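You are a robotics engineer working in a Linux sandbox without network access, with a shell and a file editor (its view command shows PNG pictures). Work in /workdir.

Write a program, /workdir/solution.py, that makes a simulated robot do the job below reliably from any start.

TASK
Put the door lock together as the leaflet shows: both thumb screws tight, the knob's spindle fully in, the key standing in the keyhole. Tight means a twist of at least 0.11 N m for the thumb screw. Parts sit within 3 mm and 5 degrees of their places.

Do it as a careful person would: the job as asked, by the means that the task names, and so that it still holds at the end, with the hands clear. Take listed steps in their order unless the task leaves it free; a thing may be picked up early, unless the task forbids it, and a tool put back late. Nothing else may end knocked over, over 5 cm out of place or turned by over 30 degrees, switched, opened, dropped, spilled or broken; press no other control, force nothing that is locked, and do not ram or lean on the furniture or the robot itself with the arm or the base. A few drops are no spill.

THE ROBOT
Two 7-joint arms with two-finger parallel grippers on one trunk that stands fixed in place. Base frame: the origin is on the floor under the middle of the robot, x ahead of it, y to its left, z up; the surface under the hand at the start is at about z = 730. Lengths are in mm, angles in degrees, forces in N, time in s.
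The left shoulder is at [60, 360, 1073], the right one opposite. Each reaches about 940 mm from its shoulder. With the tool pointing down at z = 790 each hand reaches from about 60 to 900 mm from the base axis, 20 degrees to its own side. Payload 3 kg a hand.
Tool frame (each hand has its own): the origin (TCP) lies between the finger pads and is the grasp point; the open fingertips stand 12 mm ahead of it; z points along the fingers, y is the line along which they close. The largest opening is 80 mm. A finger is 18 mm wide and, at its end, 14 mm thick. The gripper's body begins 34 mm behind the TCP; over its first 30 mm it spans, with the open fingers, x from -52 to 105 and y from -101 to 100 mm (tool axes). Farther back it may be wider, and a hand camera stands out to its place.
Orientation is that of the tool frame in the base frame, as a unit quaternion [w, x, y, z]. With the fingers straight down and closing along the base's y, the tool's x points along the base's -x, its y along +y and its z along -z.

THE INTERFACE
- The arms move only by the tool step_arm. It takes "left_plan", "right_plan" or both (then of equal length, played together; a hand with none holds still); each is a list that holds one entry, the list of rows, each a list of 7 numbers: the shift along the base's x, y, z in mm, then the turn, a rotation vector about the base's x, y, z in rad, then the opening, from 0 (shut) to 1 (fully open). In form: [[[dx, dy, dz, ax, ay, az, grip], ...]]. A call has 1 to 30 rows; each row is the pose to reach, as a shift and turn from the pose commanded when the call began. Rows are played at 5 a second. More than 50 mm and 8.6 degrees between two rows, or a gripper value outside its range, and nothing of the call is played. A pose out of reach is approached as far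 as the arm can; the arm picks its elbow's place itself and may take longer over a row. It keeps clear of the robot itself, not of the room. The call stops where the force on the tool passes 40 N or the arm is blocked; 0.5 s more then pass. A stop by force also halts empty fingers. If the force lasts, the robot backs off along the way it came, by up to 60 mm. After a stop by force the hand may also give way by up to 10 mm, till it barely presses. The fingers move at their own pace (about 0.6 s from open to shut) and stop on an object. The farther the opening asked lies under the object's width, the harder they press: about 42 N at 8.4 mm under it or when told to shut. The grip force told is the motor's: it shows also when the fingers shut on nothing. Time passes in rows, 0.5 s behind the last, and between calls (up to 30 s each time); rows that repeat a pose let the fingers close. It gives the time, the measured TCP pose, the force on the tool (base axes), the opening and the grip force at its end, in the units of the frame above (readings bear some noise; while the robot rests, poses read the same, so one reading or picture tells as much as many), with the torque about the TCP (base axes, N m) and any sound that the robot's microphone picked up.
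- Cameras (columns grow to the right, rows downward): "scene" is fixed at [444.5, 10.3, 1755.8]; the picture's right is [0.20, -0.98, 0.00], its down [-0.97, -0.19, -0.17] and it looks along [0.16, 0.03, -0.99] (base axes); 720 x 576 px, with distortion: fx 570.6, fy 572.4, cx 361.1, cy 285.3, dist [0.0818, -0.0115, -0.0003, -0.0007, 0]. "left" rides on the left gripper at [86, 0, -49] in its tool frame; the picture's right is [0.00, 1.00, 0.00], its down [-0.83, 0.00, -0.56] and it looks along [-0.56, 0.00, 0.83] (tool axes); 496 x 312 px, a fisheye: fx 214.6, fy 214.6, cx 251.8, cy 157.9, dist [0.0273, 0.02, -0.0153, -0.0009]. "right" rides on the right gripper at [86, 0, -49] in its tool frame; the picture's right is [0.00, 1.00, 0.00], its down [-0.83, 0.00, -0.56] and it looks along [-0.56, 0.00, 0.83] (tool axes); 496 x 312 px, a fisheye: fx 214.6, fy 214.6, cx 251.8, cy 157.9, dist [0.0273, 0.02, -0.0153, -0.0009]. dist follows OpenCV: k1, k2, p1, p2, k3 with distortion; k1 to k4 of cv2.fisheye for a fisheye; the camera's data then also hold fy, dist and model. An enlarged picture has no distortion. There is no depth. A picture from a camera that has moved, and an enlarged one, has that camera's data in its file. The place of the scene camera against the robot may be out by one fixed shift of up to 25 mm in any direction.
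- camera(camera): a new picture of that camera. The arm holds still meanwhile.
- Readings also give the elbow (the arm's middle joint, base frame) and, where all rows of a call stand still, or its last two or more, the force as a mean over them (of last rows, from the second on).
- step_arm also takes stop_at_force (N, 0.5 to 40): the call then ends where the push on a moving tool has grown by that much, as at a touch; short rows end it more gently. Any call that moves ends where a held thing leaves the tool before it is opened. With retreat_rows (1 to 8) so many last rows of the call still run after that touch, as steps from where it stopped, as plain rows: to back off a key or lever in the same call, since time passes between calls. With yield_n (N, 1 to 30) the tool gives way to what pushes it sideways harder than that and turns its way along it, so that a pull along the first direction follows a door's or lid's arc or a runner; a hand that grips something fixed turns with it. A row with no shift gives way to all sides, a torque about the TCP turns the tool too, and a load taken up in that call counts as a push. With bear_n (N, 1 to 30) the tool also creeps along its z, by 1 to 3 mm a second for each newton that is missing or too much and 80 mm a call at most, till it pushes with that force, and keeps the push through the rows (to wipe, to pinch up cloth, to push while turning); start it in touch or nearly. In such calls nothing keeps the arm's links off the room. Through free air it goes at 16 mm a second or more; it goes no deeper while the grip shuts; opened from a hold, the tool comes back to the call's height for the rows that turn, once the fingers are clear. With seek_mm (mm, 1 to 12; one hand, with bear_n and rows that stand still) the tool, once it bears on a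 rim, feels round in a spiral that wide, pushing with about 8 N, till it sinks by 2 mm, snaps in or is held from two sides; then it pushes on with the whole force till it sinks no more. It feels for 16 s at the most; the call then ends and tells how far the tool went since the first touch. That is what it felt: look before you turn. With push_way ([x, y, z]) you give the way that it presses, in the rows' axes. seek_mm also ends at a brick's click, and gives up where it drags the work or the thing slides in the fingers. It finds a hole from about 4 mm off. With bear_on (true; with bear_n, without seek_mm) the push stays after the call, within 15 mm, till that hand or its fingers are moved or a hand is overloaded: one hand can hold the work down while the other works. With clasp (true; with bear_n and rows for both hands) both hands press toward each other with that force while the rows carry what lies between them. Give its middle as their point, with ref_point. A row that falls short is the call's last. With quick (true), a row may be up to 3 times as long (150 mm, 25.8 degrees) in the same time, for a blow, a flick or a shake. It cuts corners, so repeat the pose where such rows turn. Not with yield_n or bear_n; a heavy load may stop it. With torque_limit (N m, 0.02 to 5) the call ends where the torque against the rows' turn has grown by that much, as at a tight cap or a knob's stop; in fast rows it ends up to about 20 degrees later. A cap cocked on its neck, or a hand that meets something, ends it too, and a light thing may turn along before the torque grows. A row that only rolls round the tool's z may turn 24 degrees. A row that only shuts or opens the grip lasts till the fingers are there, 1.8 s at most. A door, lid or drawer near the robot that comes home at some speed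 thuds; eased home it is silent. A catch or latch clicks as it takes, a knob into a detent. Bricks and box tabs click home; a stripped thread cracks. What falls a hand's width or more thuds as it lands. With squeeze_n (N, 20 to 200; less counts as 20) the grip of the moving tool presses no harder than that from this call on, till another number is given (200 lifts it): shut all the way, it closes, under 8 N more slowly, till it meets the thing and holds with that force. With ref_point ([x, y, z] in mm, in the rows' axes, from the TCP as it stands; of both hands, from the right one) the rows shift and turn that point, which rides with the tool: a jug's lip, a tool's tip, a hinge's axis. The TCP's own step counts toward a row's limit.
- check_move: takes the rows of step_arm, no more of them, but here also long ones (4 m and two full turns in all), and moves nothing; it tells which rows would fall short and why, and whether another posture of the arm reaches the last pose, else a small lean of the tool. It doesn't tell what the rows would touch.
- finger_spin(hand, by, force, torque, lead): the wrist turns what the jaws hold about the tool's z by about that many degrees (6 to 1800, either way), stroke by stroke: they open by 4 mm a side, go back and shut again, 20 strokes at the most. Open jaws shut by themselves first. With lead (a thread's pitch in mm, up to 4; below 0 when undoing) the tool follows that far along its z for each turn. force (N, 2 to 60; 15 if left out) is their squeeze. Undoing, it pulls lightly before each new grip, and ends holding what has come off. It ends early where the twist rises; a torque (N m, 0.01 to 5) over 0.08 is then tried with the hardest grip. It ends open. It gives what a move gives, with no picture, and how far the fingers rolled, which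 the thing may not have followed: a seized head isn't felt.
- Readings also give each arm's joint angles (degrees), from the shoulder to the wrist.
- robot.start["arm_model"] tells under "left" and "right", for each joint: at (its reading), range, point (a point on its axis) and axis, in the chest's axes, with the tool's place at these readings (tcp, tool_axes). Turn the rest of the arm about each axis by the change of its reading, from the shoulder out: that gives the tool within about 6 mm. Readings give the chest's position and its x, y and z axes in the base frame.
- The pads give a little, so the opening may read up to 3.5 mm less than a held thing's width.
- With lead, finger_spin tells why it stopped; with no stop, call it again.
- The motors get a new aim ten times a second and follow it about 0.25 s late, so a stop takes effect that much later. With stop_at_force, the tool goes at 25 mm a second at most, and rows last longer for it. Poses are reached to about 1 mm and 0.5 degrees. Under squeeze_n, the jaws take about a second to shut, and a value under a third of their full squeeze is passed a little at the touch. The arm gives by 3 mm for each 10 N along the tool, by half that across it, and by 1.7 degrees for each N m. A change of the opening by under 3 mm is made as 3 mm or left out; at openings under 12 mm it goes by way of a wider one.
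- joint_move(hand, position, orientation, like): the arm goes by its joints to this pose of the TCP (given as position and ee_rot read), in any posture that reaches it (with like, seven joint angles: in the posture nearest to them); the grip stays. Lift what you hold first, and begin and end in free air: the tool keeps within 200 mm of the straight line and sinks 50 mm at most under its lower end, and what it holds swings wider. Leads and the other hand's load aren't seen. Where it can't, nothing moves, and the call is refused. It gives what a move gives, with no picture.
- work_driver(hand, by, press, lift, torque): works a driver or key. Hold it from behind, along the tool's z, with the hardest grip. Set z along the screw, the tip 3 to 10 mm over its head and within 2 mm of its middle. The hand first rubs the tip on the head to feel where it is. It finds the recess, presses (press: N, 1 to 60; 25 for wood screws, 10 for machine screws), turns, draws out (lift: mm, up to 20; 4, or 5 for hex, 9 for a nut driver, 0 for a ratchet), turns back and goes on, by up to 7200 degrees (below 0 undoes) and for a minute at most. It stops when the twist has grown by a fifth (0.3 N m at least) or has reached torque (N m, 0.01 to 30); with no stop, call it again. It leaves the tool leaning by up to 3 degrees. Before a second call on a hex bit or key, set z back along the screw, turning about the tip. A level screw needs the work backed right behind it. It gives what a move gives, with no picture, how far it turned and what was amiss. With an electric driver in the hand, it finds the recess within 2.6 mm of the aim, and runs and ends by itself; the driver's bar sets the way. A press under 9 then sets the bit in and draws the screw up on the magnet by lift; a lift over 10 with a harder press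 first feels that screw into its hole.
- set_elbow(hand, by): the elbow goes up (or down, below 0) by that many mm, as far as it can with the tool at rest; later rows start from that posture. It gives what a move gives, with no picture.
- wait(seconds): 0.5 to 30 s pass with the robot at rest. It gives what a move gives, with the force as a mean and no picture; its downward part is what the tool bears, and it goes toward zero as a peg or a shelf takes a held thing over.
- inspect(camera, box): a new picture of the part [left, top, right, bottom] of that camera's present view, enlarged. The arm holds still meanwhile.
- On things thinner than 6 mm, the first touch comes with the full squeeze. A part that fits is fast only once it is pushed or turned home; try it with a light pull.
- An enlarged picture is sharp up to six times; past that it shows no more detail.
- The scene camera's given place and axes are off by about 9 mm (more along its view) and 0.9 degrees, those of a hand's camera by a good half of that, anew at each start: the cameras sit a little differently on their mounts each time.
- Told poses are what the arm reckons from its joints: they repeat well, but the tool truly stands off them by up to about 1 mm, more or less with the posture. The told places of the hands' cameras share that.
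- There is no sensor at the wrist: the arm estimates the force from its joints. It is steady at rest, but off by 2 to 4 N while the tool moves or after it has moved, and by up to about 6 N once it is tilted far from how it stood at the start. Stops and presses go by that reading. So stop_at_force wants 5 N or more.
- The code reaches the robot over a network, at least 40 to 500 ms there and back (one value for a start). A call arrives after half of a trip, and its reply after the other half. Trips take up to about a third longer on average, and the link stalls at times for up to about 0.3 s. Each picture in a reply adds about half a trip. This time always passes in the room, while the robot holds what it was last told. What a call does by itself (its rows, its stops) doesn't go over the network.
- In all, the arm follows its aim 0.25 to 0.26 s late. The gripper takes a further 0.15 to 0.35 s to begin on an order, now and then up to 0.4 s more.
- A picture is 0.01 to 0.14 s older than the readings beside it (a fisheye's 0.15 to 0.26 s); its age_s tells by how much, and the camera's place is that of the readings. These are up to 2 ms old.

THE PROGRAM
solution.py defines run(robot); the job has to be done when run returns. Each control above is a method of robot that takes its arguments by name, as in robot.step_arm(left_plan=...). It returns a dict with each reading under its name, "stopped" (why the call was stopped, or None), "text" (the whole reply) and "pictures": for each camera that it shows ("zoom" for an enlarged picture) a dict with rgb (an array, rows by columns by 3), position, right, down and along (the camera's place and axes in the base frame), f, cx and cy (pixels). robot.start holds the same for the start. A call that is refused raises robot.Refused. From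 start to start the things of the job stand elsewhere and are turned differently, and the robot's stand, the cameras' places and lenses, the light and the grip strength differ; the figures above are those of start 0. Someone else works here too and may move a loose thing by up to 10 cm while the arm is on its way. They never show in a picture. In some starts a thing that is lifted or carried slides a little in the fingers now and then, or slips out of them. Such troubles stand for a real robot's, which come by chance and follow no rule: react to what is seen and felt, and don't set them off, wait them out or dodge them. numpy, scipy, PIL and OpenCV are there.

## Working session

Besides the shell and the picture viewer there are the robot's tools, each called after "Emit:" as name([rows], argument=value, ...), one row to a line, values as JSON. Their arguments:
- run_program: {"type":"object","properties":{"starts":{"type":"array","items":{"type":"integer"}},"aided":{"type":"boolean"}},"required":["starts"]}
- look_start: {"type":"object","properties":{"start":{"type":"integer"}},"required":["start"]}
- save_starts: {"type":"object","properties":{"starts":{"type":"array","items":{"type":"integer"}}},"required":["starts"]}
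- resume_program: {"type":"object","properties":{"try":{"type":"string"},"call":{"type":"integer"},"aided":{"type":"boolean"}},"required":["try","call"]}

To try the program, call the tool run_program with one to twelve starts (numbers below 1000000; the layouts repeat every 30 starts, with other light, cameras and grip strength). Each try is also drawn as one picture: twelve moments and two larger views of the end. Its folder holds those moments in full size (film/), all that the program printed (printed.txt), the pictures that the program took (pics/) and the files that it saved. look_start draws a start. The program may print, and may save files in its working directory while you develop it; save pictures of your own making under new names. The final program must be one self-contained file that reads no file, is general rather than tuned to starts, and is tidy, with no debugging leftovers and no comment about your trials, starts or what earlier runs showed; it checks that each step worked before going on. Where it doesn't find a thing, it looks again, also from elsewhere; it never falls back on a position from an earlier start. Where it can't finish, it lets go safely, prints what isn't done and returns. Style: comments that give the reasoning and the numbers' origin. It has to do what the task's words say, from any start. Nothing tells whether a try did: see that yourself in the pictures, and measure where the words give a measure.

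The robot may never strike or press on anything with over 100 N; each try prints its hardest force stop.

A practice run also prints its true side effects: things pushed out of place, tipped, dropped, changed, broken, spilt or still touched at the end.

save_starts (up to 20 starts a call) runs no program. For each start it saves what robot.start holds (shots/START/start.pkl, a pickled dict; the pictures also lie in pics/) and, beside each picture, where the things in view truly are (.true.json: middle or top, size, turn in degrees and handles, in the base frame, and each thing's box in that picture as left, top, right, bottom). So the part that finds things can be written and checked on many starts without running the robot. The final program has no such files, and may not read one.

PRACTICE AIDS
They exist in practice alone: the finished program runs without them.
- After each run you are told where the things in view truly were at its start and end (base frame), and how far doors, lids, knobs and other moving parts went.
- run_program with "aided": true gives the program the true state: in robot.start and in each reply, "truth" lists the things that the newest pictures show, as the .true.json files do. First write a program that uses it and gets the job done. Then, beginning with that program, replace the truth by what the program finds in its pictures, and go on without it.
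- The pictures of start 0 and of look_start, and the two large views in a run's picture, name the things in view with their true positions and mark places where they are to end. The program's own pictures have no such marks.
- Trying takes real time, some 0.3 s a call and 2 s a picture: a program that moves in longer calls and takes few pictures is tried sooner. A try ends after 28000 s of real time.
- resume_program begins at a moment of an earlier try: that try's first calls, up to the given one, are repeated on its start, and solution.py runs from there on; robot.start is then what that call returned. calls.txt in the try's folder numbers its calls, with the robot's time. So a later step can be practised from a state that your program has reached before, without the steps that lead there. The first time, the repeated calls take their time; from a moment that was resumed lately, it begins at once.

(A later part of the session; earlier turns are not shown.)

```bash
cd /workdir; cat dev/p6_find.py
```

```text
# ----------------------------------------------------------------------------
# Getting about, and finding things on the table.
# ----------------------------------------------------------------------------

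SURE = 0.42  # the least support that is trusted: chance gives about 0.25, a thing in plain view 0.6 and more
LEVEL = (2, 2, 0.7, 0.3, 0.3, 2)  # how far off a level thing may be where a chart puts it
ASKEW = (3, 3, 5, 6, 6, 2.5)  # and one that may lean on another
# The knob on its side rests on its dome and on the spindle's end.
KNOB_LYING = pose(z=23.1, pitch=70.5) @ pose(z=-57)
# How things usually lie: (pose over the table, how far off that may be). The cover may lean on its holder.
FLAT = [(pose(), LEVEL)]
USUAL = {"cover": [(pose(z=12), ASKEW), *FLAT], "knob": [*FLAT, (KNOB_LYING, ASKEW)]}
# The holders' places for their parts.
SLOTS = {"screw holder": [("thumb screw", pose(-75, 0, 27)), ("thumb screw", pose(-30, 0, 27)),
                          ("key", pose(15, 0, 6))],
         "lever holder": [("lever", pose(x, -30.3, 20, 90)) for x in (-55, 0, 55)]}
AREA = 480, 1000, -680, 680  # the part of the room that the hands reach


def tumbled(kind):
    """The ways in which a fallen thing comes to rest: low, on a face of its hull that lies under its middle."""
    hull, middle, downs = ConvexHull(kind.shape.points), kind.skin.mean(0), [np.array([0, 0, -1])]
    depths = -(hull.equations @ np.r_[middle, 1])
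    for k in np.argsort(depths):
        down = hull.equations[k, :3]
        if depths[k] < 2.5 * depths.min() and (hull.equations @ np.r_[middle + depths[k] * down, 1]).max() < 0.3:
            if len(kind.turns) > 1:
                down = np.array([math.hypot(*down[:2]), 0, down[2]])
            if max(down @ other for other in downs) < 0.88:
                downs.append(down)
                yield kind.shape.resting(-down)


def fill(chart, points, margin, value):
    """Allows or forbids the chart's cells within margin of the points' hull."""
    mask = np.zeros(chart.allowed.shape, np.uint8)
    hull = cv2.convexHull(np.int32(np.rint((points[:, :2] - chart.origin) / chart.CELL)))
    cv2.fillConvexPoly(mask, hull, 1)
    if margin:
        cv2.polylines(mask, [hull], True, int(margin > 0), 2 * round(abs(margin) / chart.CELL))
    chart.allowed[mask > 0] = value


def patches(chart, look, thinnest):
    """The outlines of the chart's patches of one look, without those under so many cells wide; the largest first."""
    mask = np.uint8(cv2.blur(np.float32(look), (5, 5)) > 70)
    mask = cv2.morphologyEx(mask, cv2.MORPH_OPEN, np.ones((thinnest,) * 2))
    mask = cv2.morphologyEx(mask, cv2.MORPH_CLOSE, np.ones((3, 3)))
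    lines = cv2.findContours(mask, cv2.RETR_EXTERNAL, cv2.CHAIN_APPROX_SIMPLE)[0]
    return sorted((np.float32(line * chart.CELL + chart.origin) for line in lines), key=cv2.contourArea, reverse=True)


def table_outline(chart):
    """The hull of the large patches of wood."""
    wood = patches(chart, chart.level(2)[-2], 9)
    return cv2.convexHull(np.vstack([line for line in wood if cv2.contourArea(line) > 0.3 * cv2.contourArea(wood[0])]))


def find_leaflet(chart, outline):
    """The leaflet stands at the back and faces the robot: its foot is the near side of the paper
    that reaches the far end of the table's outline. If there is none, it stands beyond that."""
    chart.allowed[:] = False
    fill(chart, np.r_[outline[:, 0], outline[:, 0] + (40, 0)], 0, True)
    far = outline[..., 0].max()
    paper = [line for line in patches(chart, chart.level(2)[-1] * chart.allowed, 2) if line[..., 0].max() > far - 30]
    if not paper or cv2.contourArea(paper[0]) < 300:
        return pose(far, 0, chart.table)
    hull = cv2.approxPolyDP(cv2.convexHull(paper[0]), 3, True)[:, 0]
    foot = max(zip(hull, np.roll(hull, -1, 0)), key=lambda side: side[0][1] - side[1][1])
    corner, other = sorted(foot, key=lambda end: end[0])
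    run = (other - corner) / norm(other - corner)
    return pose(*(corner + 210 * run), chart.table, wrap(math.degrees(math.atan2(run[1], run[0])) - 90, 180))


def mounting_from(arm, pads, cases, table):
    """The camera's mounting, and the case's pose, that explain these (view, fit) pairs best.
    The fingers, whose place in the tool is known, fix its shift; the case, which has to
    stay where it is when seen from all sides, fixes its turn."""
    old, case = arm.mounting, cases[0][1].T if cases else np.eye(4)
    # No fit is taken for better than the arm's own reckoning: 0.15 mm between postures.
    sights = [(view, fit, frame, np.linalg.cholesky(np.linalg.inv(
        np.linalg.inv(fit.information + 1e-3 * np.eye(6)) + np.diag(np.repeat(floor, 3) ** 2))).T)
        for group, frame, floor in ((pads, MOUNT, (0.05, 0.03)), (cases, pose(*apply(case, CASE.middle)), (0.15, 0.05)))
        for view, fit in group]

    def lying(x):
        return pose(*case[:2, 3], table) @ nudge(x[6:]) @ pose(yaw=yaw_of(case))

    def misfit(x):
        rows = [x / [4, 4, 7, 0.35, 0.35, 0.35, 50, 50, 2, 0.15, 0.15, 20]]
        for view, fit, frame, root in sights:
            seen = view.told @ old @ inv(view.told @ nudge(x[:6])) @ (np.eye(4) if frame is MOUNT else lying(x))
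            rows.append(root @ twist(inv(frame) @ seen @ inv(fit.T) @ frame))
        return np.concatenate(rows)

    x = least_squares(misfit, np.r_[twist(old), np.zeros(6)], loss="soft_l1").x
    return nudge(x[:6]), lying(x)


class Motion:
    """Moves one hand at a time over what stands on the table."""

    def __init__(self, robot):
        self.robot = robot
        self.arms = [Arm(robot, "left"), Arm(robot, "right")]
        self.bench = Bench(self.arms, 730.0)  # the table's stated height, till the calibration measures it

    def park(self, arm):
        """Out of the other arm's way and out of its pictures."""
        goal = hand_at((470, arm.side * 480, 1060), -arm.side * 60)
        if gap(arm.T, goal, FINGER_POINTS) > 10:
            self.travel(arm, goal)
            if arm.winding() > 60:
                arm.unwind()

    def use(self, arm):
        """Gives this arm the table to itself, in a posture that leaves its joints room."""
        for other in self.arms:
            if not other.load and (other is not arm or arm.winding() > 150):
                self.park(other)

    def travel(self, arm, goal, opening=None):
        """Up, across and down to goal, 18 mm over what is known: that also clears any flat-lying part
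        that has been moved. A load follows the ground at that height, so that it would not fall far."""
        points, way = arm.outline(), [arm.T, *arm.between(arm.T, goal, 15)]
        heights = np.array([T[2, 3] + self.bench.depth(np.r_[apply(T, points), arm.wrist(T)], 20, [arm.load]) + 18
                            for T in way])
        arm.opening = opening or arm.opening
        if not arm.load:
            start, end = (arm.within_reach(raised(T, max(0, heights.max() - T[2, 3]))) for T in (arm.T, goal))
            return arm.reach(start, end, goal)
        heights[[0, -1]] = np.maximum(heights[[0, -1]], (arm.T[2, 3], goal[2, 3]))
        steps = np.arange(len(way))
        heights = (heights - 10 * np.abs(steps[:, None] - steps)).max(1)
        way = [arm.within_reach(raised(T, height - T[2, 3])) for T, height in zip(way, heights)]
        arm.follow(arm.line(way[0], step=30) + way[1:-1:2] + [way[-1], *arm.between(way[-1], goal, 30), goal])


class Sight(Motion):
    """Finds out where things are."""

    def __init__(self, robot):
        super().__init__(robot)
        self.case = None

    def occluders(self, points, skip):
        """What may hide these points of skip: the things about them, and fingers that hold it."""
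        holding = [arm for arm in self.arms if skip and arm.load is skip]
        return ([(other.shape, other.T) for other in self.bench.near(points, 90, [skip])] +
                [(FINGER_SHADE, arm.T @ T) for arm in holding for T in finger_poses(arm.width)])

    def locate(self, thing, views, spread, tries=2):
        """Measures a thing anew; tells whether the views showed it."""
        others = self.occluders(thing.points, thing)
        fit = measure(thing.shape, thing.T, views, spread, others, tries=tries)
        if thing.name in ROUND:
            fit = best_yaw(thing.shape, fit, views, others)
        if fit.support > SURE:
            self.settle(thing, fit.T)
        return fit.support > SURE

    def lock(self):
        """What shows of the lock: the case, till the cover is on."""
        return next((cover for cover in self.bench.all("cover") if cover.seat is not None), self.case)

    def settle(self, thing, T):
        """Notes a thing's pose. What has been put together moves as one."""
        thing.T = T
        if thing is self.lock():
            self.case.T = T if thing is self.case else T @ inv(thing.seat)
            for part in self.bench.things:
                if part.seat is not None:
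                    part.T = self.case.T @ part.seat

    def stands(self, arm, point, headings, distance, oblique):
        """For each heading (from the way that the arm points) a free pose whose camera has the point before it."""
        azimuth = arm.roll(pose(*point) @ DOWN)[1]
        # (lean, where in the picture, how far): from straight above, then more and more from the side.
        ways = [(23, -0.2, 1), (34, 0, 1), (0, -0.2, 1), (0, 0.1, 1.15), (-18, 0.1, 1.3), (-25, 0.1, 1.7)]
        for heading in headings:
            for lean, row, far in ways[2:3] * oblique + ways:
                T = hand_at((0, 0, 0), azimuth + heading, lean)
                T = pose(*(point - apply(T @ MOUNT, far * distance * np.array([0, row, 1])))) @ T
                # 100 mm over the table is above the key, the tallest part.
                if (arm.spare(T) > 5 and T[2, 3] > self.bench.table + 100
                        and self.bench.depth(apply(T, arm.outline()), 25) < -15):
                    yield T
                    break

    def nearer_arm(self, point):
        return min(self.arms, key=lambda arm: norm(point - arm.shoulder))

    def close_views(self, points, count=1, distance=200, arm=None, widest=0.7, oblique=False):
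        """Pictures of these points from count sides."""
        middle = (points.min(0) + points.max(0)) / 2
        arm, views = arm or self.nearer_arm(middle), []
        self.use(arm)
        headings = -arm.side * np.array([0, 180, 90, -90, 135, 45])
        for T in itertools.islice(self.stands(arm, middle, headings, distance, oblique), count):
            self.travel(arm, T, OPEN)
            views += arm.look(points, widest)
        return views

    def survey(self, arm, x):
        """The arm's half of the table from two stands 400 mm above it, the camera looking straight down."""
        self.use(arm)
        views, T = [], hand_at((0, 0, 0), 180, 34.2)
        for y in (420, 140):
            eye = np.array([x, arm.side * y, self.bench.table + 400])
            self.travel(arm, pose(*(eye - apply(T, MOUNT[:3, 3]))) @ T, OPEN)
            views += [arm.window(np.array(middle), 0.33) for middle in itertools.product((-0.3, 0.3), (-0.5, 0.1))]
        arm.wood = np.median(np.vstack([colour(view.tone[::8, ::8]).reshape(-1, 3) for view in views]), 0)
        return views

    def find_tool(self, arm):
        """The tool's pose is taken from the camera's, whose told place can be some millimetres off the data sheet's.
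        TCP and camera also disagree by a millimetre in the room's axes; turning the hand tells the two apart."""
        rows, misses = [], []
        for heading, lean in ((90, 30), (-90, 30), (-180, -25), (0, -25), (0, 0)):
            self.travel(arm, hand_at((600, arm.side * 430, 1000), arm.side * heading, lean))
            tool = arm.picture([200, 100, 300, 200]).tool
            rows.append(np.c_[tool[:3, :3], np.eye(3)])
            misses.append(arm.reply[arm.name + "_position"] - tool[:3, 3])
        arm.shift = arm.shift + np.linalg.lstsq(np.vstack(rows), np.concatenate(misses), rcond=None)[0][:3]

    def see_fingers(self, arm):
        """A first calibration of the camera on the hand's own fingers; gives their views and shapes."""
        shots = []
        for width in (20, 50, 80):
            arm.open_to(width)
            view = arm.own_view(arm.look(apply(arm.T, np.r_[finger_points(width + 8), [(15, 0, -36)]]), 2)[0])
            view.blockers = []
            solids = [placed(T, solid) for T in finger_poses(arm.width) for solid in FINGER]
            shots.append((view, Shape(grey=[*solids, PALM_SOLID])))
        # A camera is off by some 3 mm across its view and 6 mm along it; these starts cover four times that.
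        arm.mounting, (view, shape) = np.eye(4), shots[0]
        rough = [measure(shape, MOUNT @ pose(*shift) @ inv(MOUNT), [view], (3, 3, 5, 0.3, 0.3, 0.3), frame=MOUNT)
                 for shift in itertools.product((-9, 0, 9), (-9, 0, 9), (-16, 0, 16))]
        arm.mounting = mounting_from(arm, [(view, max(rough, key=lambda fit: fit.evidence))], [], 0)[0]
        for spread in ((2, 2, 3, 0.3, 0.3, 0.3), (1, 1, 1.5, 0.3, 0.3, 0.3)):
            pads = [(view, measure(shape, np.eye(4), [view], spread, frame=MOUNT)) for view, shape in shots]
            arm.mounting = mounting_from(arm, pads, [], 0)[0]
        return shots

    def calibrate(self, arm, shots):
        """Completes the camera's calibration on the case, seen from three sides."""
        views = self.close_views(self.case.points, 3, 215, arm)
        for spread in ((3, 3, 2, 0.5, 0.5, 1.5), (0.8, 0.8, 0.8, 0.4, 0.4, 0.5)):
            pads = [(view, measure(shape, np.eye(4), [view], (1, 1, 1.5, 0.3, 0.3, 0.3), frame=MOUNT))
                    for view, shape in shots]
            cases = [(view, measure(CASE, self.case.T, [view], spread, tries=3)) for view in views]
            cases = [(view, fit) for view, fit in cases if fit.support > SURE]
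            if not cases:
                return False
            arm.mounting, self.case.T = mounting_from(arm, pads, cases, self.bench.table)
        return len(cases) > 1

    def open_chart(self, views):
        chart = Chart(views, self.bench.table, AREA)
        self.mask(chart)
        return chart

    def mask(self, chart, skip=None, only=None):
        """Allows the parts of the table that no known thing (but skip; of those named in only) takes up."""
        chart.allowed[:] = False
        fill(chart, self.bench.outline[:, 0], 4, True)
        for thing in self.bench.things:
            if thing is not skip and (only is None or thing.name in only):
                fill(chart, thing.points, 0, False)

    def sightings(self, chart, name, count):
        """(score, pose, spread) of the likeliest places of a thing, the best first. The score adds
        the match in the chart to the share of its edges that the pictures themselves show."""
        shape, found = KINDS[name].shape, []
        for rest, spread in USUAL.get(name, FLAT):
            turns = 0, 1 if name == "knob" and spread is LEVEL else 360  # upright, the knob is round from above
            for match, T in chart.candidates(shape, rest, count, 3 if spread is ASKEW else 1, turns):
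                others = self.occluders(apply(T, shape.points), None)
                fit = measure(shape, T, chart.views, spread, others)
                if spread is ASKEW:
                    fit = measure(shape, fit.T, chart.views, np.multiply(spread, 0.4), others)
                found.append((match + fit.support, fit.T, spread))
        return sorted(found, key=lambda entry: -entry[0])

    def confirm(self, name, sightings, thing=None, sides=1):
        """The pose of that sighting which a close look bears out best, or None."""
        shape, best = KINDS[name].shape, Fit(None, SURE + 0.12, None, 0)
        for _, T, spread in [entry for entry in sightings if entry[0] > 0.65][:4]:
            if best.support < 0.68:
                points = apply(T, shape.points)
                views = self.close_views(np.r_[points - 12, points + 12], sides)
                others = self.occluders(points, thing)
                fit = measure(shape, T, views, np.multiply(spread, 0.7), others, tries=3)
                if spread is ASKEW:
                    fit = measure(shape, fit.T, views, np.multiply(spread, 0.3), others)
                if name in ROUND:
                    fit = best_yaw(shape, fit, views, others, ALL_TURNS)
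                best = max(best, fit, key=lambda entry: entry.support)
        return best.T

    def add(self, name, T):
        self.bench.things.append(Thing(name, T))
        return self.bench.things[-1]

    def find_holder(self, chart, name):
        """Wood on wood shows poorly, so a holder is searched for together with the parts that it carries."""
        shape = joined([(KINDS[name].shape, pose()), *((KINDS[part].shape, slot) for part, slot in SLOTS[name])])
        match, T = chart.candidates(shape, pose(), 1)[0]
        if match < 0.52:  # the holder matches by about 0.7; grain, or the leaflet's foot, by up to 0.5
            raise Trouble(f"the {name} does not show")
        T = measure(shape, T, chart.views, (2, 2, 0.3, 0.1, 0.1, 1)).T
        self.add(name, T)
        for part, slot in SLOTS[name]:
            self.add(part, T @ slot)

    def find_cover_holder(self, chart):
        """It may lie mostly under the cover. What the cover hides then speaks neither for nor against a place."""
        cover = self.bench.all("cover")[0]
        chart.allowed[:] = False
        fill(chart, cover.points, 8, True)
        hidden = chart.allowed.copy()
        self.mask(chart)
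        for maps in (chart.level(height) for height in range(2, 20, 4)):
            maps[:, hidden] = maps[:, chart.allowed].mean(1)[:, None]
        self.mask(chart, cover)
        # Only the holder can keep all of the cover off the table.
        if cover.points[:, 2].min() > self.bench.table + 12:
            chart.allowed[:] = False
            fill(chart, cover.middle[None], 60, True)
        fits = [measure(COVER_HOLDER, T, chart.views, LEVEL, self.occluders(apply(T, COVER_HOLDER.points), None))
                for _, T in chart.candidates(COVER_HOLDER, pose(), 12)]
        self.add("cover holder", max(fits, key=lambda fit: (fit.support - 0.2) * math.sqrt(fit.count)).T)

    def find_case(self, views):
        """Finds the table's edge and the leaflet; gives the likely poses of the case, the best first."""
        chart = Chart(views, self.bench.table, AREA)
        self.bench.things, self.bench.outline = [], table_outline(chart)
        self.add("leaflet", find_leaflet(chart, self.bench.outline))
        # Till the cameras are calibrated, their pictures do not agree; so each is searched alone.
        found = [entry for arm in self.arms for entry in self.sightings(
            self.open_chart([view for view in views if view.arm is arm]), "case", 2)]
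        return [T for _, T, _ in sorted(found, key=lambda entry: -entry[0])]

    def find_parts(self, views):
        """All things but the case, the large and plain ones first, so that they are not taken for small ones."""
        chart = self.open_chart(views)
        score, T, _ = self.sightings(chart, "cover", 3)[0]
        if score < 0.85:  # the cover scores about 1.3; any other place up to 0.75
            raise Trouble("the cover does not show")
        self.add("cover", T)
        for name in SLOTS:
            self.mask(chart)
            self.find_holder(chart, name)
        for name in ("knob", "dead bolt", "latch bolt", "follower", "spring"):
            # A bolt may lie half under the cover.
            self.mask(chart, self.bench.all("cover")[0] if "bolt" in name else None)
            T = self.confirm(name, self.sightings(chart, name, 5))
            if T is not None:
                self.add(name, T)
        self.find_cover_holder(chart)

    def overview(self, point):
        """A chart's worth of pictures of the 170 mm around point, from two sides."""
        ring = np.c_[circle(170, *point[:2]), np.full(20, self.bench.table)]
        area = np.c_[np.mgrid[-3:4, -3:4].reshape(2, -1).T * 55 + point[:2], np.full(49, self.bench.table)]
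        views = self.close_views(np.r_[ring, area], 2, 330, widest=0.36)
        return views, (point[0] - 180, point[0] + 180, point[1] - 180, point[1] + 180)

    def is_twin(self, name, T, thing):
        """Whether what shows at T is another part of that kind: two cannot lie nearer than about their thickness."""
        shape = KINDS[name].shape
        return any(norm(apply(T, shape.middle) - other.middle) < 0.7 * np.ptp(shape.points, axis=0).min()
                   for other in self.bench.all(name) if other is not thing)

    def spots(self, chart, name, thing):
        """Poses at the few different places where the chart shows the thing best, in any lie and at any
        height up to the screw holder's. Places on the other parts, and far from the last one, come later."""
        kind, found, chosen = KINDS[name], [], []
        self.mask(chart, only=["leaflet"])
        rests = [pose(), *(tumbled(kind) if kind.spans else [])]
        known = [other for other in self.bench.things if other not in (thing, self.case)
                 and (other.name == name or (other.kind.grasps and other.seat is None))]
        for rest, height in itertools.product(rests, (0, 9, 22, 36)):
            for match, T in chart.candidates(kind.shape, raised(rest, height), 4, 2):
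                middle = apply(T, kind.shape.middle)
                taken = any(other.depth(middle[None] * [1, 1, 0], 5) > 0 for other in known)
                found.append((match - 0.25 * taken - (norm(middle - thing.middle) / 1500 if thing else 0), middle, T))
        for _, middle, T in sorted(found, key=lambda entry: -entry[0]):
            if len(chosen) < 3 and all(norm((middle - other)[:2]) > 25 for other in chosen):
                chosen.append(middle)
                yield T

    def examine(self, name, T, thing):
        """The best fit of a thing that lies about at T, in whatever way, from three sides."""
        shape, bench = KINDS[name].shape, self.bench
        middle, extent = apply(T, shape.middle), shape.radius + 22
        around = np.array([(x, y, bench.table + z) for x, y in circle(extent, *middle[:2], 8) for z in (0, 35)])
        views = self.close_views(around, 3, max(200, 2.2 * extent), oblique=True)
        others = self.occluders(around, thing)

        def merit(fit):
            points = apply(fit.T, KINDS[name].skin)
            if points[:, 2].min() < bench.table - 3 or self.is_twin(name, fit.T, thing):
                return -1
            # A pose that is mostly hidden has so few edges left that they may fit by chance.
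            if fit.count < 0.35 * sum(len(view.samples(shape, fit.T)[0]) for view in views):
                return -1
            return fit.evidence * (1 if bench.depth(points, 3, [thing]) > -3 else 0.8)  # things do not hover

        if not views:
            return Fit(T, 0, None, 0)
        fits = [measure(shape, start, views, (2, 2, 2, 6, 6, 6), others)
                for start in [T, *(any_poses(shape, views, middle, bench.table, others, 24) if name != "case" else [])]]
        for keep, spread in ((10, (1.5, 1.5, 1.5, 5, 5, 5)), (5, (1, 1, 1, 3, 3, 3))):
            fits = [max(fit, measure(shape, fit.T, views, spread, others), key=merit)
                    for fit in sorted(fits, key=merit)[-keep:]]
        if name in ROUND:
            fits += [best_yaw(shape, fit, views, others, ALL_TURNS) for fit in fits]
        best = max(fits, key=merit)
        if merit(best) <= 0:
            return Fit(T, 0, None, 0)
        # Views from far-apart postures disagree by up to a millimetre, so each is judged after a shift of its own.
        alone = [measure(shape, best.T, [view], (0.4, 0.4, 0.4, 0.2, 0.2, 0.2), others) for view in views]
        support = sum(fit.support * fit.count for fit in alone) / (sum(fit.count for fit in alone) + 1)
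        return Fit(best.T, support, None, best.count)

    def search(self, name, thing=None):
        """Looks for a thing that was not found, or has been moved or dropped: at and near its last
        place, then all over the table from other stands than at first. Gives its pose, or None."""
        def guesses(near):
            rests = near and self.bench.depth(thing.points, 1, [thing]) > -3
            if rests:
                yield thing.T
            views, area = self.overview(thing.middle) if near else (
                [view for arm in self.arms for view in self.survey(arm, 700)], AREA)
            yield from self.spots(Chart(views, self.bench.table, area), name, thing)
            if near and not rests:
                yield thing.T

        best = Fit(None, SURE + 0.08, None, 0)
        for near in (True, False) if thing else (False,):
            for T in guesses(near):
                fit = self.examine(name, T, thing)
                best = fit if fit.support > SURE + 0.08 and fit.evidence > best.evidence else best
                if best.support > 0.6:
                    break
            if best.T is not None:
                return best.T
        return None

    def check_holder(self, holder):
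        """A holder is light: a finger that catches on it pushes it along, with all that it carries."""
        views, others = self.close_views(holder.points, 3, 230), self.occluders(holder.points, holder)
        there, off = (measure(holder.shape, holder.T, views, spread, others, tries=6)
                      for spread in (LEVEL, (14, 14, 0.3, 0.1, 0.1, 5)))
        best = off if off.support > there.support + 0.06 else there
        if best.support > 0.28:  # wood on wood gives 0.3 to 0.55, and about 0.15 at a wrong place
            push = best.T @ inv(holder.T)
            for thing in [holder, *(part for part in self.bench.things if self.bench.covers(holder, holder.T, [part]))]:
                thing.T = push @ thing.T

    def find_again(self, thing):
        """Makes sure of a thing's pose after trouble. The lock is heavy, and mostly still where it was."""
        T = self.confirm(thing.name, [(1, thing.T, LEVEL)], thing, 2) if thing is self.lock() else None
        T = self.search(thing.name, thing) if T is None else T
        if T is None:
            raise Stuck(f"the {thing.name} cannot be found")
        # An upright key stands in a keyhole, which hides the bit; and the bow is the same from both sides.
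        if thing.name == "key" and tilt_of(T) < 15 and abs(wrap(yaw_of(T) - yaw_of(thing.T))) > 90:
            T = T @ pose(yaw=180)
        self.settle(thing, T)
```

```bash
cd /workdir; ls runs | tail -15; cat dev/brief.sh; ls runs/047* | head -30; grep -n "ROUND\|ALL_TURNS" dev/p5_plan.py; sed -n 1,110p dev/p5_plan.py
```

```text
045_start10
045_start208
045_start27
046_start208
046_start26
046_start27
046_start3
047_start10
047_start208
047_start210
047_start225
047_start229
047_start237
047_start26
047_start27
#!/bin/bash
# short story of a run: drops, troubles, finds
grep -v '  fit' $1/log.txt | grep -E 'DROP|TROUBLE|STUCK|found again|truth|checkpoint|set_down|offered|heard' | grep -v -E 'found again (case|cover) .*tilt 0$' | awk '/truth/{if(prev~/found again/)printf "%s", "  <" $0; next} {printf "\n%s", $0; prev=$0}' | sed -E 's/<\[[0-9]+s c[0-9]+\] +/</g; s/  +/ /g; s/\.[0-9]+//g' | cut -c1-${2:-150}
runs/047_start10:
calls.txt
film
film.png
fits
log.txt
pics
printed.txt
solution.py
state_0.pkl
state_1.pkl
state_10.pkl
state_11.pkl
state_2.pkl
state_3.pkl
state_4.pkl
state_5.pkl
state_6.pkl
state_7.pkl
state_8.pkl
state_9.pkl

runs/047_start208:
calls.txt
film
film.png
fits
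log.txt
pics
printed.txt
54:AROUND = [(heading, 0) for heading in range(0, 360, 15)]
75:    Kind("follower", FOLLOWER, pinches([(0, 0, 5, 17.8, 0), (0, 0, 9.8, 17.8, 1), (0, 0, 12.3, 17.8, 2)], AROUND),
82:    Kind("thumb screw", SCREW, pinches([(0, 0, 11, 16.1, 0)], AROUND, [0]), drops=(0, 1.5, 3), turns=range(0, 360, 30),
85:                        for heading, _ in AROUND for lean in (0, 15, 30, 42, -15, -25, -32, -40)],
92:ROUND, ALL_TURNS = ("follower", "spring"), range(0, 360, 60)  # parts whose yaw only their arm or legs tell
# ----------------------------------------------------------------------------
# Planning: where the hand has room, and how each part can be taken. Costs only
# rank the ways: 0 is upright and roomy, a lean or a tight gap adds 2 to 7, and
# setting a part down for a new hold has to save 5 to be worth its risk.
# ----------------------------------------------------------------------------


class Grasp:
    """A tool pose in the part's frame, the width that it closes on, and how much it is disliked."""

    def __init__(self, T, width, cost=0.0):
        self.T, self.width, self.cost, self.leans = T, width, cost, tilt_of(T) < 175


# Leaning gains reach. Over a table, the plug limits it to about 42 degrees, the camera to 27 the other way.
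LEANS = 0, 15, 30, 42, -15, -27


def pinches(spots, headings, leans=LEANS):
    """Grasps at spots (x, y, height of the fingertips, width, cost) for headings (degrees, cost)."""
    grasps = []
    for (x, y, tips, width, cost), (heading, extra), lean in itertools.product(spots, headings, leans):
        pad = hand_at((0, 0, 0), heading, lean) @ pose(z=-5)
        height = tips + TIP * math.cos(math.radians(lean)) + 9 * abs(math.sin(math.radians(lean)))
        grasps.append(Grasp(hand_at((x + pad[0, 3], y + pad[1, 3], height), heading, lean), width,
                            cost + extra + (lean != 0) * 3 + abs(lean) / 10))
    return grasps


class Kind:
    """A sort of thing. keys are the points that have to meet their places when it goes in,
    drops the heights over its seat at which it may be let go, turns the yaws that leave it the same.
    axis is where the upright cylinder stands by which it is held: the pads' grooves pull that straight.
    spans are the stretches that can lie between the pads when it has fallen over: (from, to, width,
    the axis along which they close, or None for any way across). lies tells, for a thing that cannot
    stand on the table, which of its directions may point up there."""

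    def __init__(self, name, shape, grasps=(), keys=((0, 0, 0),), drops=(0,), turns=(0,),
                 axis=None, spans=(), lies=None):
        self.name, self.shape, self.keys, self.drops, self.turns = name, shape, np.array(keys, float), drops, turns
        self.axis, self.spans, self.lies = axis, spans, lies
        self.grasps = sorted(grasps, key=lambda grasp: grasp.cost)
        self.skin = shape.skin(4)

    def goes_in_by(self, grasp):
        if self.name == "knob":  # the camera has to see the spindle's end: past the dome, and not edge on
            eye = apply(grasp.T, MOUNT[:3, 3])
            return 0.4 * eye[2] < norm(eye[:2]) < 2.2 * eye[2]
        return not (grasp.leans and self.axis)


ALONG = (0, 0), (180, 1)  # closing across a long part, best with the camera over its tail
ACROSS = (90, 0), (-90, 0)
AROUND = [(heading, 0) for heading in range(0, 360, 15)]
# The spring's coil has 16 facets, and twists till two face the pads. That shows best if
# a leg (their mean line is at 10 degrees) points at the camera or away from it.
FACETS = [(heading, abs(wrap(heading - 10, 180)) / 30) for heading in np.arange(0, 360, 22.5)]
# The rose is 39 mm from the cover's middle; closing along that line (at 67 degrees) bears the weight best.
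BALANCED = [(67 + turn + off, off ** 2 / 100 + extra)
            for turn, extra in ((180, 0), (0, 1)) for off in range(-40, 41, 10)]
KINDS = {kind.name: kind for kind in [
    Kind("case", CASE, pinches([(x, y, 7, 2.8, abs(x) / 20) for x in (0, 20, -20) for y in (-53.6, 53.6)],
                               [(0, 0), (180, 0)]), keys=CASE.points[::40]),
    # In the case only the bolts' noses can be reached; their heads serve for setting them elsewhere.
    Kind("dead bolt", DEAD_BOLT, pinches([(58.5, 0, 2, 27.4, 0), (60, 0, 2, 27.4, 1), (27, 0, 4.5, 27.4, 2),
                                          (-15, 0, 1.2, 20, 9)], ALONG) + pinches([(41.1, 0, 4.5, 37.8, 6)], ACROSS),
         keys=[(-46, 0, 0), (46, 0, 0)],
         spans=[((23, 0, 7.4), (59, 0, 7.4), 27.4, 1), ((24, 0, 7.4), (58, 0, 7.4), 14.8, 2)]),
    Kind("lever", LEVER, pinches([(47, 0, -1.2, 21.8, 0), (52, 0, -1.2, 21.8, 1), (47, 0, 0.9, 21.8, 6)], ALONG),
         keys=[(0, 0, 0), (46, 0, 0)], drops=(0.5, 2.5), spans=[((37, 0, 1.4), (59, 0, 1.4), 21.8, 1)]),
    Kind("latch bolt", LATCH_BOLT, pinches([(34.5, 0, 1.5, 22, 0), (36, 0, 1.5, 22, 2), (4, 0, 2, 22, 2),
                                            (-40, 7.1, 1.5, 7.6, 5)], ALONG), keys=[(-67, 7, 0), (22, 0, 0)],
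         spans=[((1, 0, 6), (30, 0, 6), 22, 1), ((1, 0, 7.2), (24, 0, 7.2), 14.4, 2),
                ((-70, 7.1, 4.3), (-5, 7.1, 4.3), 7.6, 1), ((-70, 7.1, 4.3), (-5, 7.1, 4.3), 8.6, 2)]),
    Kind("follower", FOLLOWER, pinches([(0, 0, 5, 17.8, 0), (0, 0, 9.8, 17.8, 1), (0, 0, 12.3, 17.8, 2)], AROUND),
         keys=[(0, -3, 0), (0, 3, 0)], drops=(0, 1.5), axis=(0, 0), spans=[((0, 0, 0.5), (0, 0, 16.2), 17.8, None)]),
    # On its pin, only the coil's top turn stands over the levers.
    Kind("spring", SPRING, pinches([(0, 0, 5, 12.3, 0), (0, 0, 9.5, 12.3, 1), (0, 0, 12.2, 12.3, 4)], FACETS),
         keys=[(-4, 0, 0), (4, 0, 0)], drops=(0.5, 3, 4.5), axis=(0, 0), spans=[((0, 0, 1), (0, 0, 13), 12.3, None)]),
    Kind("cover", COVER, pinches([(*HUB, 6.3, 25.2, 0)], BALANCED),
         keys=[(*at, 0) for at in (*BOSSES, PIVOT, SPRING_PIN)], axis=HUB),
    Kind("thumb screw", SCREW, pinches([(0, 0, 11, 16.1, 0)], AROUND, [0]), drops=(0, 1.5, 3), turns=range(0, 360, 30),
         axis=(0, 0), spans=[((0, 0, 11), (0, 0, 18.5), 16.1, None)], lies=np.c_[circle(0.87), np.full(20, 0.5)]),
    Kind("knob", KNOB, [Grasp(hand_at((0, 0, 57), heading, lean) @ pose(z=-3.3), 46.2, (lean != 0) * 3 + abs(lean) / 10)
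                        for heading, _ in AROUND for lean in (0, 15, 30, 42, -15, -25, -32, -40)],
         keys=[(-2, 0, 0), (2, 0, 0)], turns=range(0, 360, 90), spans=[((0, 0, 53), (0, 0, 60), 46.2, None)]),
    Kind("key", KEY, pinches([(0, 0, 52.5, 4, 0)], ACROSS), keys=[(0, 0, 0), (0, -8, 5)], drops=(0, 2, 4, 8),
         spans=[((0, 0, 22), (0, 0, 34), 6, None)], lies=[(1, 0, 0), (-1, 0, 0)]),
    Kind("lever holder", LEVER_HOLDER), Kind("cover holder", COVER_HOLDER), Kind("screw holder", SCREW_HOLDER),
    Kind("leaflet", LEAFLET), Kind("workplace", WORKPLACE), Kind("something", SOMETHING)]}
LOOSE = "dead bolt", "latch bolt", "follower", "spring", "cover", "knob"  # parts that may be set aside
ROUND, ALL_TURNS = ("follower", "spring"), range(0, 360, 60)  # parts whose yaw only their arm or legs tell


def offers_bow(grasp):
    """Whether a hand that has the key by its shank leaves room for the other at the bow:
    it has to come from a flat side, and not from above, with its camera toward the tip."""
    return grasp.T[2, 3] < 38 and grasp.T[2, 0] < -0.8 and grasp.T[2, 2] > -0.15 and abs(grasp.T[0, 2]) > 0.8


class Thing:
    """Something on the table, and where it is thought to be."""

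    def __init__(self, name, T):
        self.name, self.kind, self.shape, self.T = name, KINDS[name], KINDS[name].shape, T
        self.seat = None  # its pose in the case's frame, once it is in
        self.cell = 0.5 if self.shape.radius < 100 else 2.0
        self.mapped, self.first, self.maps = None, None, {}

    @property
```

```bash
cd /workdir; cat dev/hooks.py; sed -n 68,165p dev/p2_view.py
```

```text
# ---- dev only ----
import pickle, os, time
np.set_printoptions(precision=2, suppress=True, linewidth=200)
LOG = open('log.txt', 'w'); COUNT = [0]; CLOCK = [0]
def log(*a):
    print(f'[{CLOCK[0]:.0f}s c{CALLS[0]}]', *a, file=LOG, flush=True)
CALLS = [0]
class Spy:
    def __init__(s, robot): s._r = robot; s.start = robot.start; s.Refused = robot.Refused
    def __getattr__(s, name):
        f = getattr(s._r, name)
        def g(**kw):
            r = f(**kw); CALLS[0] += 1; CLOCK[0] = r.get('t', CLOCK[0])
            if r.get('truth'): s.truth = r['truth']
            if name == 'finger_spin': log('  keys', [k for k in r if not k.startswith(('left', 'right'))]) if CALLS[0] % 50 == 0 or not hasattr(Spy, 'seen') else 0; Spy.seen = 1
            extra = [l for l in r['text'].split('\n') if not l.startswith(('t:', 'left_', 'right_', 'chest', 'left joints', 'right joints')) and l.strip()]
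            if extra and name != 'inspect': log('  !', name, {k: v for k, v in kw.items() if 'plan' not in k}, ' | '.join(extra).replace('; the commanded pose now lies on the row\'s line, as far along as the tool got', '')[:400])
            return r
        return g
def name_of(shape): return next((k.name for k in KINDS.values() if k.shape is shape), 'other')
_measure = measure
def measure(shape, T, views, spread, others=(), frame=None, tries=2):
    fit = _measure(shape, T, views, spread, others, frame, tries)
    fr = pose(*apply(T, shape.middle)) if frame is None else frame
    COUNT[0] += 1
    sd = np.sqrt(np.diag(np.linalg.inv(fit.information + np.diag(1 / np.square(spread)))))
    log(f'  fit {COUNT[0]} {name_of(shape)} {"hand" if views[0].told is MOUNT else ""} v{len(views)} n{fit.count} s{fit.support:.2f} d', twist(inv(fr) @ fit.T @ inv(T) @ fr), 'sd', sd)
    v = max(views[-4:], key=lambda v: len(v.samples(shape, fit.T, (), 12)[0]) * v.f); im = cv2.resize(v.rgb[:, :, ::-1], None, fx=1.5, fy=1.5, interpolation=cv2.INTER_CUBIC)
    p, d = v.samples(shape, fit.T, others, 5)
    for q in v.pixels(apply(inv(v.camera) @ fit.T, p)): cv2.circle(im, tuple(np.int32(((q + .5) * 1.5 - .5) * 16)), 10, (255, 0, 255), -1, cv2.LINE_AA, 4)
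    cv2.putText(im, f'{COUNT[0]} {name_of(shape)} {fit.support:.2f}', (5, 20), 0, 0.7, (255, 0, 0), 2)
    os.makedirs('fits', exist_ok=True); cv2.imwrite(f'fits/{COUNT[0]:03d}.jpg', im)
    return fit
def true_things(truth, table=730):
    names = {'lock case': 'case', 'lock lever': 'lever', 'square-holed follower': 'follower', 'latch spring': 'spring', 'lock cover': 'cover', 'door knob': 'knob', 'iron key': 'key'}
    out = []
    for t in truth:
        n = names.get(t['name'], t['name'])
        if n not in KINDS: continue
        sh = KINDS[n].shape; z = t['foot_top_z'][0]
        out.append(Thing(n, pose(*t['centre'][:2], z, t['yaw']) @ pose(*-sh.middle[:2])))
    return out

def wrap_method(cls, name, before=None, after=None):
    f = getattr(cls, name)
    def g(s, *a, **k):
        if before: before(s, *a, **k)
        r = f(s, *a, **k)
        if after: after(s, r, *a, **k)
        return r
    setattr(cls, name, g)
def _exc(s, *a): Exception.__init__(s, *a); log(type(s).__name__.upper(), *a)
Trouble.__init__ = _exc; Stuck.__init__ = _exc
wrap_method(Job, 'take', lambda s, t, m: log('==', t.name, m.arm.name, 'cost', round(m.cost, 1), 'at', t.middle.round(), 'tilt', round(tilt_of(t.T)), 'grasp', m.grasp.T[:3, 3], np.round(np.r_[lean_and_heading(m.grasp.T)]), m.opening, m.drop, 'wind', round(m.arm.winding())))
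wrap_method(Job, 'set_down', lambda s, m: log('set_down', m.arm.load.name, m.goal[:3, 3].round(), 'tilt', round(tilt_of(m.goal))))
wrap_method(Job, 'insert', lambda s, m, seat: log('insert', m.arm.load.name))
wrap_method(Job, 'check_hold', None, lambda s, r, arm: s.case and norm((arm.load.middle - s.case.middle)[:2]) < 90 and log('  held', twist(inv(s.case.T) @ arm.load.T), arm.reply['stopped']))
wrap_method(Job, 'sits', lambda s, t, seat: norm((inv(s.case.T @ seat) @ t.T)[:3, 3]) < 30 and log('seated', t.name, twist(inv(s.case.T @ seat) @ t.T)))
wrap_method(Job, 'screw_height', None, lambda s, r, *a: log('screw', round(r, 2), s.case.T[:2, 3], round(yaw_of(s.case.T), 1)))
wrap_method(Job, 'examine', None, lambda s, r, n, T, t: log('examined', n, apply(T, KINDS[n].shape.middle), '->', apply(r.T, KINDS[n].shape.middle), 'tilt', round(tilt_of(r.T)), 's', round(r.support, 2)))
wrap_method(Job, 'find_again', lambda s, t: log('find again', t.name, t.middle), lambda s, r, t: log('found again', t.name, t.middle, 'tilt', round(tilt_of(t.T))))
wrap_method(Job, 'calibrate', None, lambda s, r, arm, shots: log('calibrated', arm.name, 'shift', arm.shift, 'bias', arm.bias, twist(arm.mounting), s.case.T[:3, 3], round(yaw_of(s.case.T), 1), r))
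wrap_method(Job, 'find_parts', None, lambda s, r, v: log('found', [(t.name, t.middle.round().tolist(), round(yaw_of(t.T))) for t in s.bench.things]))
wrap_method(Bench, 'workplace', None, lambda s, r, c: r[0] is not None and log('workplace', r[0][:2, 3], round(yaw_of(r[0])), [b.name for b in r[1]]))
wrap_method(Job, 'carry_out', lambda s, step: save_state(s, step))
wrap_method(Job, 'check_holder', lambda s, h: log('check', h.name, h.middle, round(yaw_of(h.T), 1)), lambda s, r, h: log('checked', h.name, h.middle, round(yaw_of(h.T), 1)))
wrap_method(Job, 'review', lambda s, steps: log('review', steps))
wrap_method(Arm, 'unwind', lambda s: log('unwind', s.name, round(s.winding())), lambda s, r: log('unwound', round(s.winding())))
wrap_method(Job, 'check_spindle', None, lambda s, r, arm: log('spindle', arm.votes.argmax() / 2, 'room yaw', round(yaw_of(arm.load.T), 1)))
_run = run
def run(robot): _run(Spy(robot))

    def shows(self, uv, margin=4):
        return ((uv > margin) & (uv < np.array(self.rgb.shape[1::-1]) - 1 - margin)).all(-1)

    def lines(self, T, points, directions):
        """Camera coordinates, pixels and picture normals of edge points of a thing at T."""
        seen = inv(self.camera) @ T
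        local = apply(seen, points)
        uv = self.pixels(local)
        run = self.pixels(local + 0.1 * directions @ seen[:3, :3].T) - uv
        run /= np.linalg.norm(run, axis=1, keepdims=True) + 1e-9
        return local, uv, np.c_[-run[:, 1], run[:, 0]]

    def samples(self, shape, T, others=(), spacing=4.0):
        """Points and directions, some pixels apart, on those edges of shape at T that show here."""
        camera = self.camera
        middle = apply(inv(camera) @ T, shape.middle)
        step = spacing * max(middle[2], 40.0) / self.f
        points, directions = shape.at(*shape.outline((inv(T) @ camera)[:3, 3], step))
        world = apply(T, points)
        local = apply(inv(camera), world)
        keep = np.flatnonzero(self.shows(self.pixels(local)) & (local[:, 2] > 10))
        for other, where in [(shape, T), *others, *self.blockers]:
            if other is not shape or where is T:
                back = inv(where)
                keep = keep[~other.hides(apply(back, camera[:3, 3]), apply(back, world[keep]))]
        return points[keep], directions[keep]

    def nearest_edges(self, uv, normal, reach):
        """The picture's edge next to each sample: its offset in pixels, and how sure it is."""
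        offsets = np.arange(-reach - 2, reach + 3, dtype=np.float32)
        run = np.c_[normal[:, 1], -normal[:, 0]]
        profile = 0
        for side in (-1.5, 0, 1.5):
            grid = np.float32((uv + side * run)[:, None] + offsets[None, :, None] * normal[:, None])
            profile = profile + cv2.remap(self.tone, grid, None, cv2.INTER_LINEAR,
                                          borderMode=cv2.BORDER_REPLICATE) / 3
        slope = np.linalg.norm(profile[:, 2:] - profile[:, :-2], axis=2) / 2
        left, mid, right = slope[:, :-2], slope[:, 1:-1], slope[:, 2:]
        offsets = offsets[2:-2] + 0.5 * (left - right) / np.minimum(left - 2 * mid + right, -1e-6)
        # Grain and wood figure stay under about 0.03 per pixel; real edges saturate the weight.
        sure = np.where((mid >= left) & (mid > right), mid ** 2 / (mid ** 2 + 0.04 ** 2), 0)
        best = np.argmax(sure * np.sqrt(mid) / (1 + (offsets / (0.5 * reach)) ** 2), axis=1)
        rows = np.arange(len(uv))
        return np.clip(offsets[rows, best], -reach, reach), sure[rows, best]

    def response(self, radius):
        """Tolerant edge maps at half size; radius is in pixels of the full picture."""
        radius = min((1, 2, 3, 5, 8), key=lambda step: abs(step - radius / 2))
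        if not self.maps:
            full = np.uint8(255 * edge_maps(self.tone, 0.06))
            self.maps[0] = full.reshape(BINS, SIDE // 2, 2, SIDE // 2, 2).max((2, 4))
        if radius not in self.maps:
            self.maps[radius] = tolerant(self.maps[0], radius)
        return self.maps[radius]

    def unexplained(self, others, middle, scale, half):
        """Tolerant maps of the edges that the others do not account for: half cells of scale pixels around middle."""
        maps = np.uint8(100 * edge_maps(self.tone, 0.06))
        for shape, T in [*others, *self.blockers]:
            _, uv, normal = self.lines(T, *self.samples(shape, T, others, 2.0))
            for (u, v), k in zip(np.rint(uv).astype(int), direction_bin(normal)):
                maps[np.arange(k - 2, k + 3) % BINS, v - 3:v + 4, u - 3:u + 4] = 0
        warp = np.c_[scale * np.eye(2), middle - scale * half]
        maps = np.array([cv2.warpAffine(m, warp, (2 * half + 1,) * 2, flags=cv2.INTER_LINEAR | cv2.WARP_INVERSE_MAP)
                         for m in tolerant(maps, round(scale))])
        return np.uint8(np.maximum(maps - 0.3 * np.roll(maps, BINS // 2, 0), 0))


class Fit:
    """A measured pose. support is the share of the expected edges that the pictures show."""

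    def __init__(self, T, support, information, count):
        self.T, self.support, self.information, self.count = T, float(support), information, count
        # For comparing unlike poses: a quarter of any outline finds some edge by chance.
        self.evidence = (self.support - 0.25) * math.sqrt(count)


def refine(shape, T, views, spread, frame, start=np.zeros(6), others=(), reaches=(1.6, 1.0, 0.6, 0.45)):
    """Least squares on the edges. The pose is T moved by a twist in frame, whose standard
    deviations beforehand are spread; each round looks for edges within its reach (mm)."""
    local, v = inv(frame) @ T, np.array(start, float)
    prior = np.diag(1 / np.square(spread))
    samples = [view.samples(shape, frame @ nudge(v) @ local, others) for view in views]
    used = [(view, s) for view, s in zip(views, samples) if len(s[0]) >= 12]
    count = sum(len(s[0]) for _, s in used)
    information, support = np.zeros((6, 6)), 0.0
    for reach in reaches:
        T = frame @ nudge(v) @ local
        information, pull, support = np.zeros((6, 6)), np.zeros(6), 0.0
        for view, (points, directions) in used:
            seen, uv, normal = view.lines(T, points, directions)
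            pixel = seen[:, 2] / view.f  # mm per pixel
            span = int(np.clip(round(reach / pixel.mean()), 2, 24))
            offset, sure = view.nearest_edges(uv, normal, span)
            across = np.c_[normal, -(normal * seen[:, :2]).sum(1) / seen[:, 2]]
            across = across @ (inv(view.camera) @ frame)[:3, :3]
            J = np.c_[across, np.radians(np.cross(apply(inv(frame) @ T, points) - v[:3], across))]
```

```bash
cd /workdir; grep -n -B22 -A8 "TROUBLE the lock is not" runs/047_start208/log.txt | cut -c1-220
```

```text
618-[989s c648] seated thumb screw [ 0.31  0.45  0.76  0.07 -0.02  0.24]
619-[994s c653]   fit 512 cover  v4 n3164 s0.89 d [ 0.09 -0.05  0.08  0.01  0.    0.02] sd [0.06 0.08 0.08 0.08 0.09 0.07]
620-[994s c654]   fit 513 thumb screw  v1 n205 s0.77 d [-0.02 -0.06  0.68  0.01 -0.01  0.  ] sd [0.28 0.1  0.33 0.29 0.3  0.1 ]
621-[994s c654] screw 18.98 [635.43 119.52] -90.7
622-[1063s c657]   keys ['stopped', 'text', 't', 'chest position', 'chest axes', 'fingers rolled', 'strokes', 'pictures']
623-[1063s c657]   ! finger_spin {'hand': 'left', 'by': 900.0, 'lead': 0.8, 'torque': 0.13} fingers rolled: 900.0 | strokes: 7
624-[1126s c658]   ! finger_spin {'hand': 'left', 'by': 900.0, 'lead': 0.8, 'torque': 0.13} fingers rolled: 900.0 | strokes: 7
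625-[1163s c659]   ! finger_spin {'hand': 'left', 'by': 574.7486571179456, 'lead': 0.8, 'torque': 0.13} fingers rolled: 354.0 | strokes: 5 | stopped: the twist at the wrist rose to the torque asked for
626-[1165s c666]   fit 514 cover  v6 n3425 s0.90 d [-2.07  0.13  0.08 -0.01  0.01 -1.19] sd [0.05 0.07 0.06 0.07 0.08 0.06]
627-[1165s c667]   fit 515 thumb screw  v1 n204 s0.88 d [-0.13  0.01 -4.84  0.01 -0.03  0.  ] sd [0.28 0.1  0.31 0.29 0.29 0.1 ]
628-[1165s c667] screw 14.14 [633.34 119.65] -91.9
629-[1165s c667] ## checkpoint 9 call 667
630-[1165s c667] == thumb screw left cost 0.0 at [645. -77. 767.] tilt 0 grasp [-0.  0. 23.] [ 0. -0.  0.  0.] 25.1 0 wind 6
631-[1172s c669]   fit 516 thumb screw  v1 n163 s0.88 d [-0.66 -0.94  0.08  0.   -0.    0.  ] sd [0.11 0.35 0.67 0.29 0.29 2.66]
632-[1174s c671]   fit 517 thumb screw  v2 n370 s0.78 d [-0.13 -0.04 -0.09 -0.01 -0.   -0.04] sd [0.1  0.24 0.34 0.29 0.29 1.44]
633-[1184s c677]   fit 518 thumb screw hand v1 n233 s0.89 d [ 0.01  0.11 -0.3  -0.01 -0.13  0.01] sd [0.36 0.12 0.26 0.5  0.66 1.19]
634-[1184s c677]   fit 519 thumb screw hand v1 n234 s0.91 d [ 0.57  0.09 -0.7  -0.04 -0.15  0.09] sd [0.63 0.12 0.44 0.77 0.75 3.53]
635-[1184s c677] insert thumb screw
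636-[1188s c679]   fit 520 thumb screw hand v1 n227 s0.87 d [ 0.15  0.03 -0.09 -0.05 -0.15  0.01] sd [0.36 0.11 0.26 0.47 0.67 1.19]
637-[1188s c679]   fit 521 thumb screw hand v1 n221 s0.87 d [ 0.8  -0.01 -0.58 -0.12 -0.42  0.17] sd [0.77 0.12 0.57 0.65 0.83 3.57]
638-[1188s c679]   held [-60.3  -36.51  42.98   0.1   -0.17   0.26] None
639-[1188s c680]   fit 522 cover  v1 n1111 s0.39 d [ 0.4  -1.06  0.49 -0.01  0.   -0.03] sd [0.27 0.39 0.35 0.14 0.14 0.23]
640:[1188s c680] TROUBLE the lock is not where it was
641-[1188s c681]   fit 523 thumb screw hand v1 n220 s0.87 d [ 0.12 -0.01 -0.09 -0.01 -0.1   0.  ] sd [0.35 0.11 0.25 0.46 0.67 1.19]
642-[1188s c681]   fit 524 thumb screw hand v1 n232 s0.88 d [ 0.77 -0.04 -0.58 -0.08 -0.34  0.1 ] sd [0.79 0.12 0.59 0.64 0.84 3.54]
643-[1188s c681] set_down thumb screw [615. 350. 731.] tilt 48
644-[1198s c683]   fit 525 thumb screw hand v1 n231 s0.87 d [ 0.07 -0.03 -0.03 -0.06  0.16  0.  ] sd [0.35 0.11 0.25 0.48 0.65 1.19]
645-[1198s c683]   fit 526 thumb screw hand v1 n224 s0.88 d [ 0.29 -0.05 -0.18 -0.21  0.3   0.07] sd [0.64 0.12 0.45 0.67 0.73 3.56]
646-[1207s c687] find again thumb screw [608.   350.01 737.68]
647-[1226s c695]   fit 527 thumb screw  v3 n376 s0.38 d [-5.06 -0.59 -0.49 -3.6   6.34 -2.22] sd [0.15 0.16 0.33 3.28 1.42 3.54]
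648-[1226s c695]   fit 528 thumb screw  v3 n409 s0.74 d [-0.   -0.33  0.64  0.34  1.37  1.87] sd [0.08 0.09 0.19 4.09 0.9  0.69]
```

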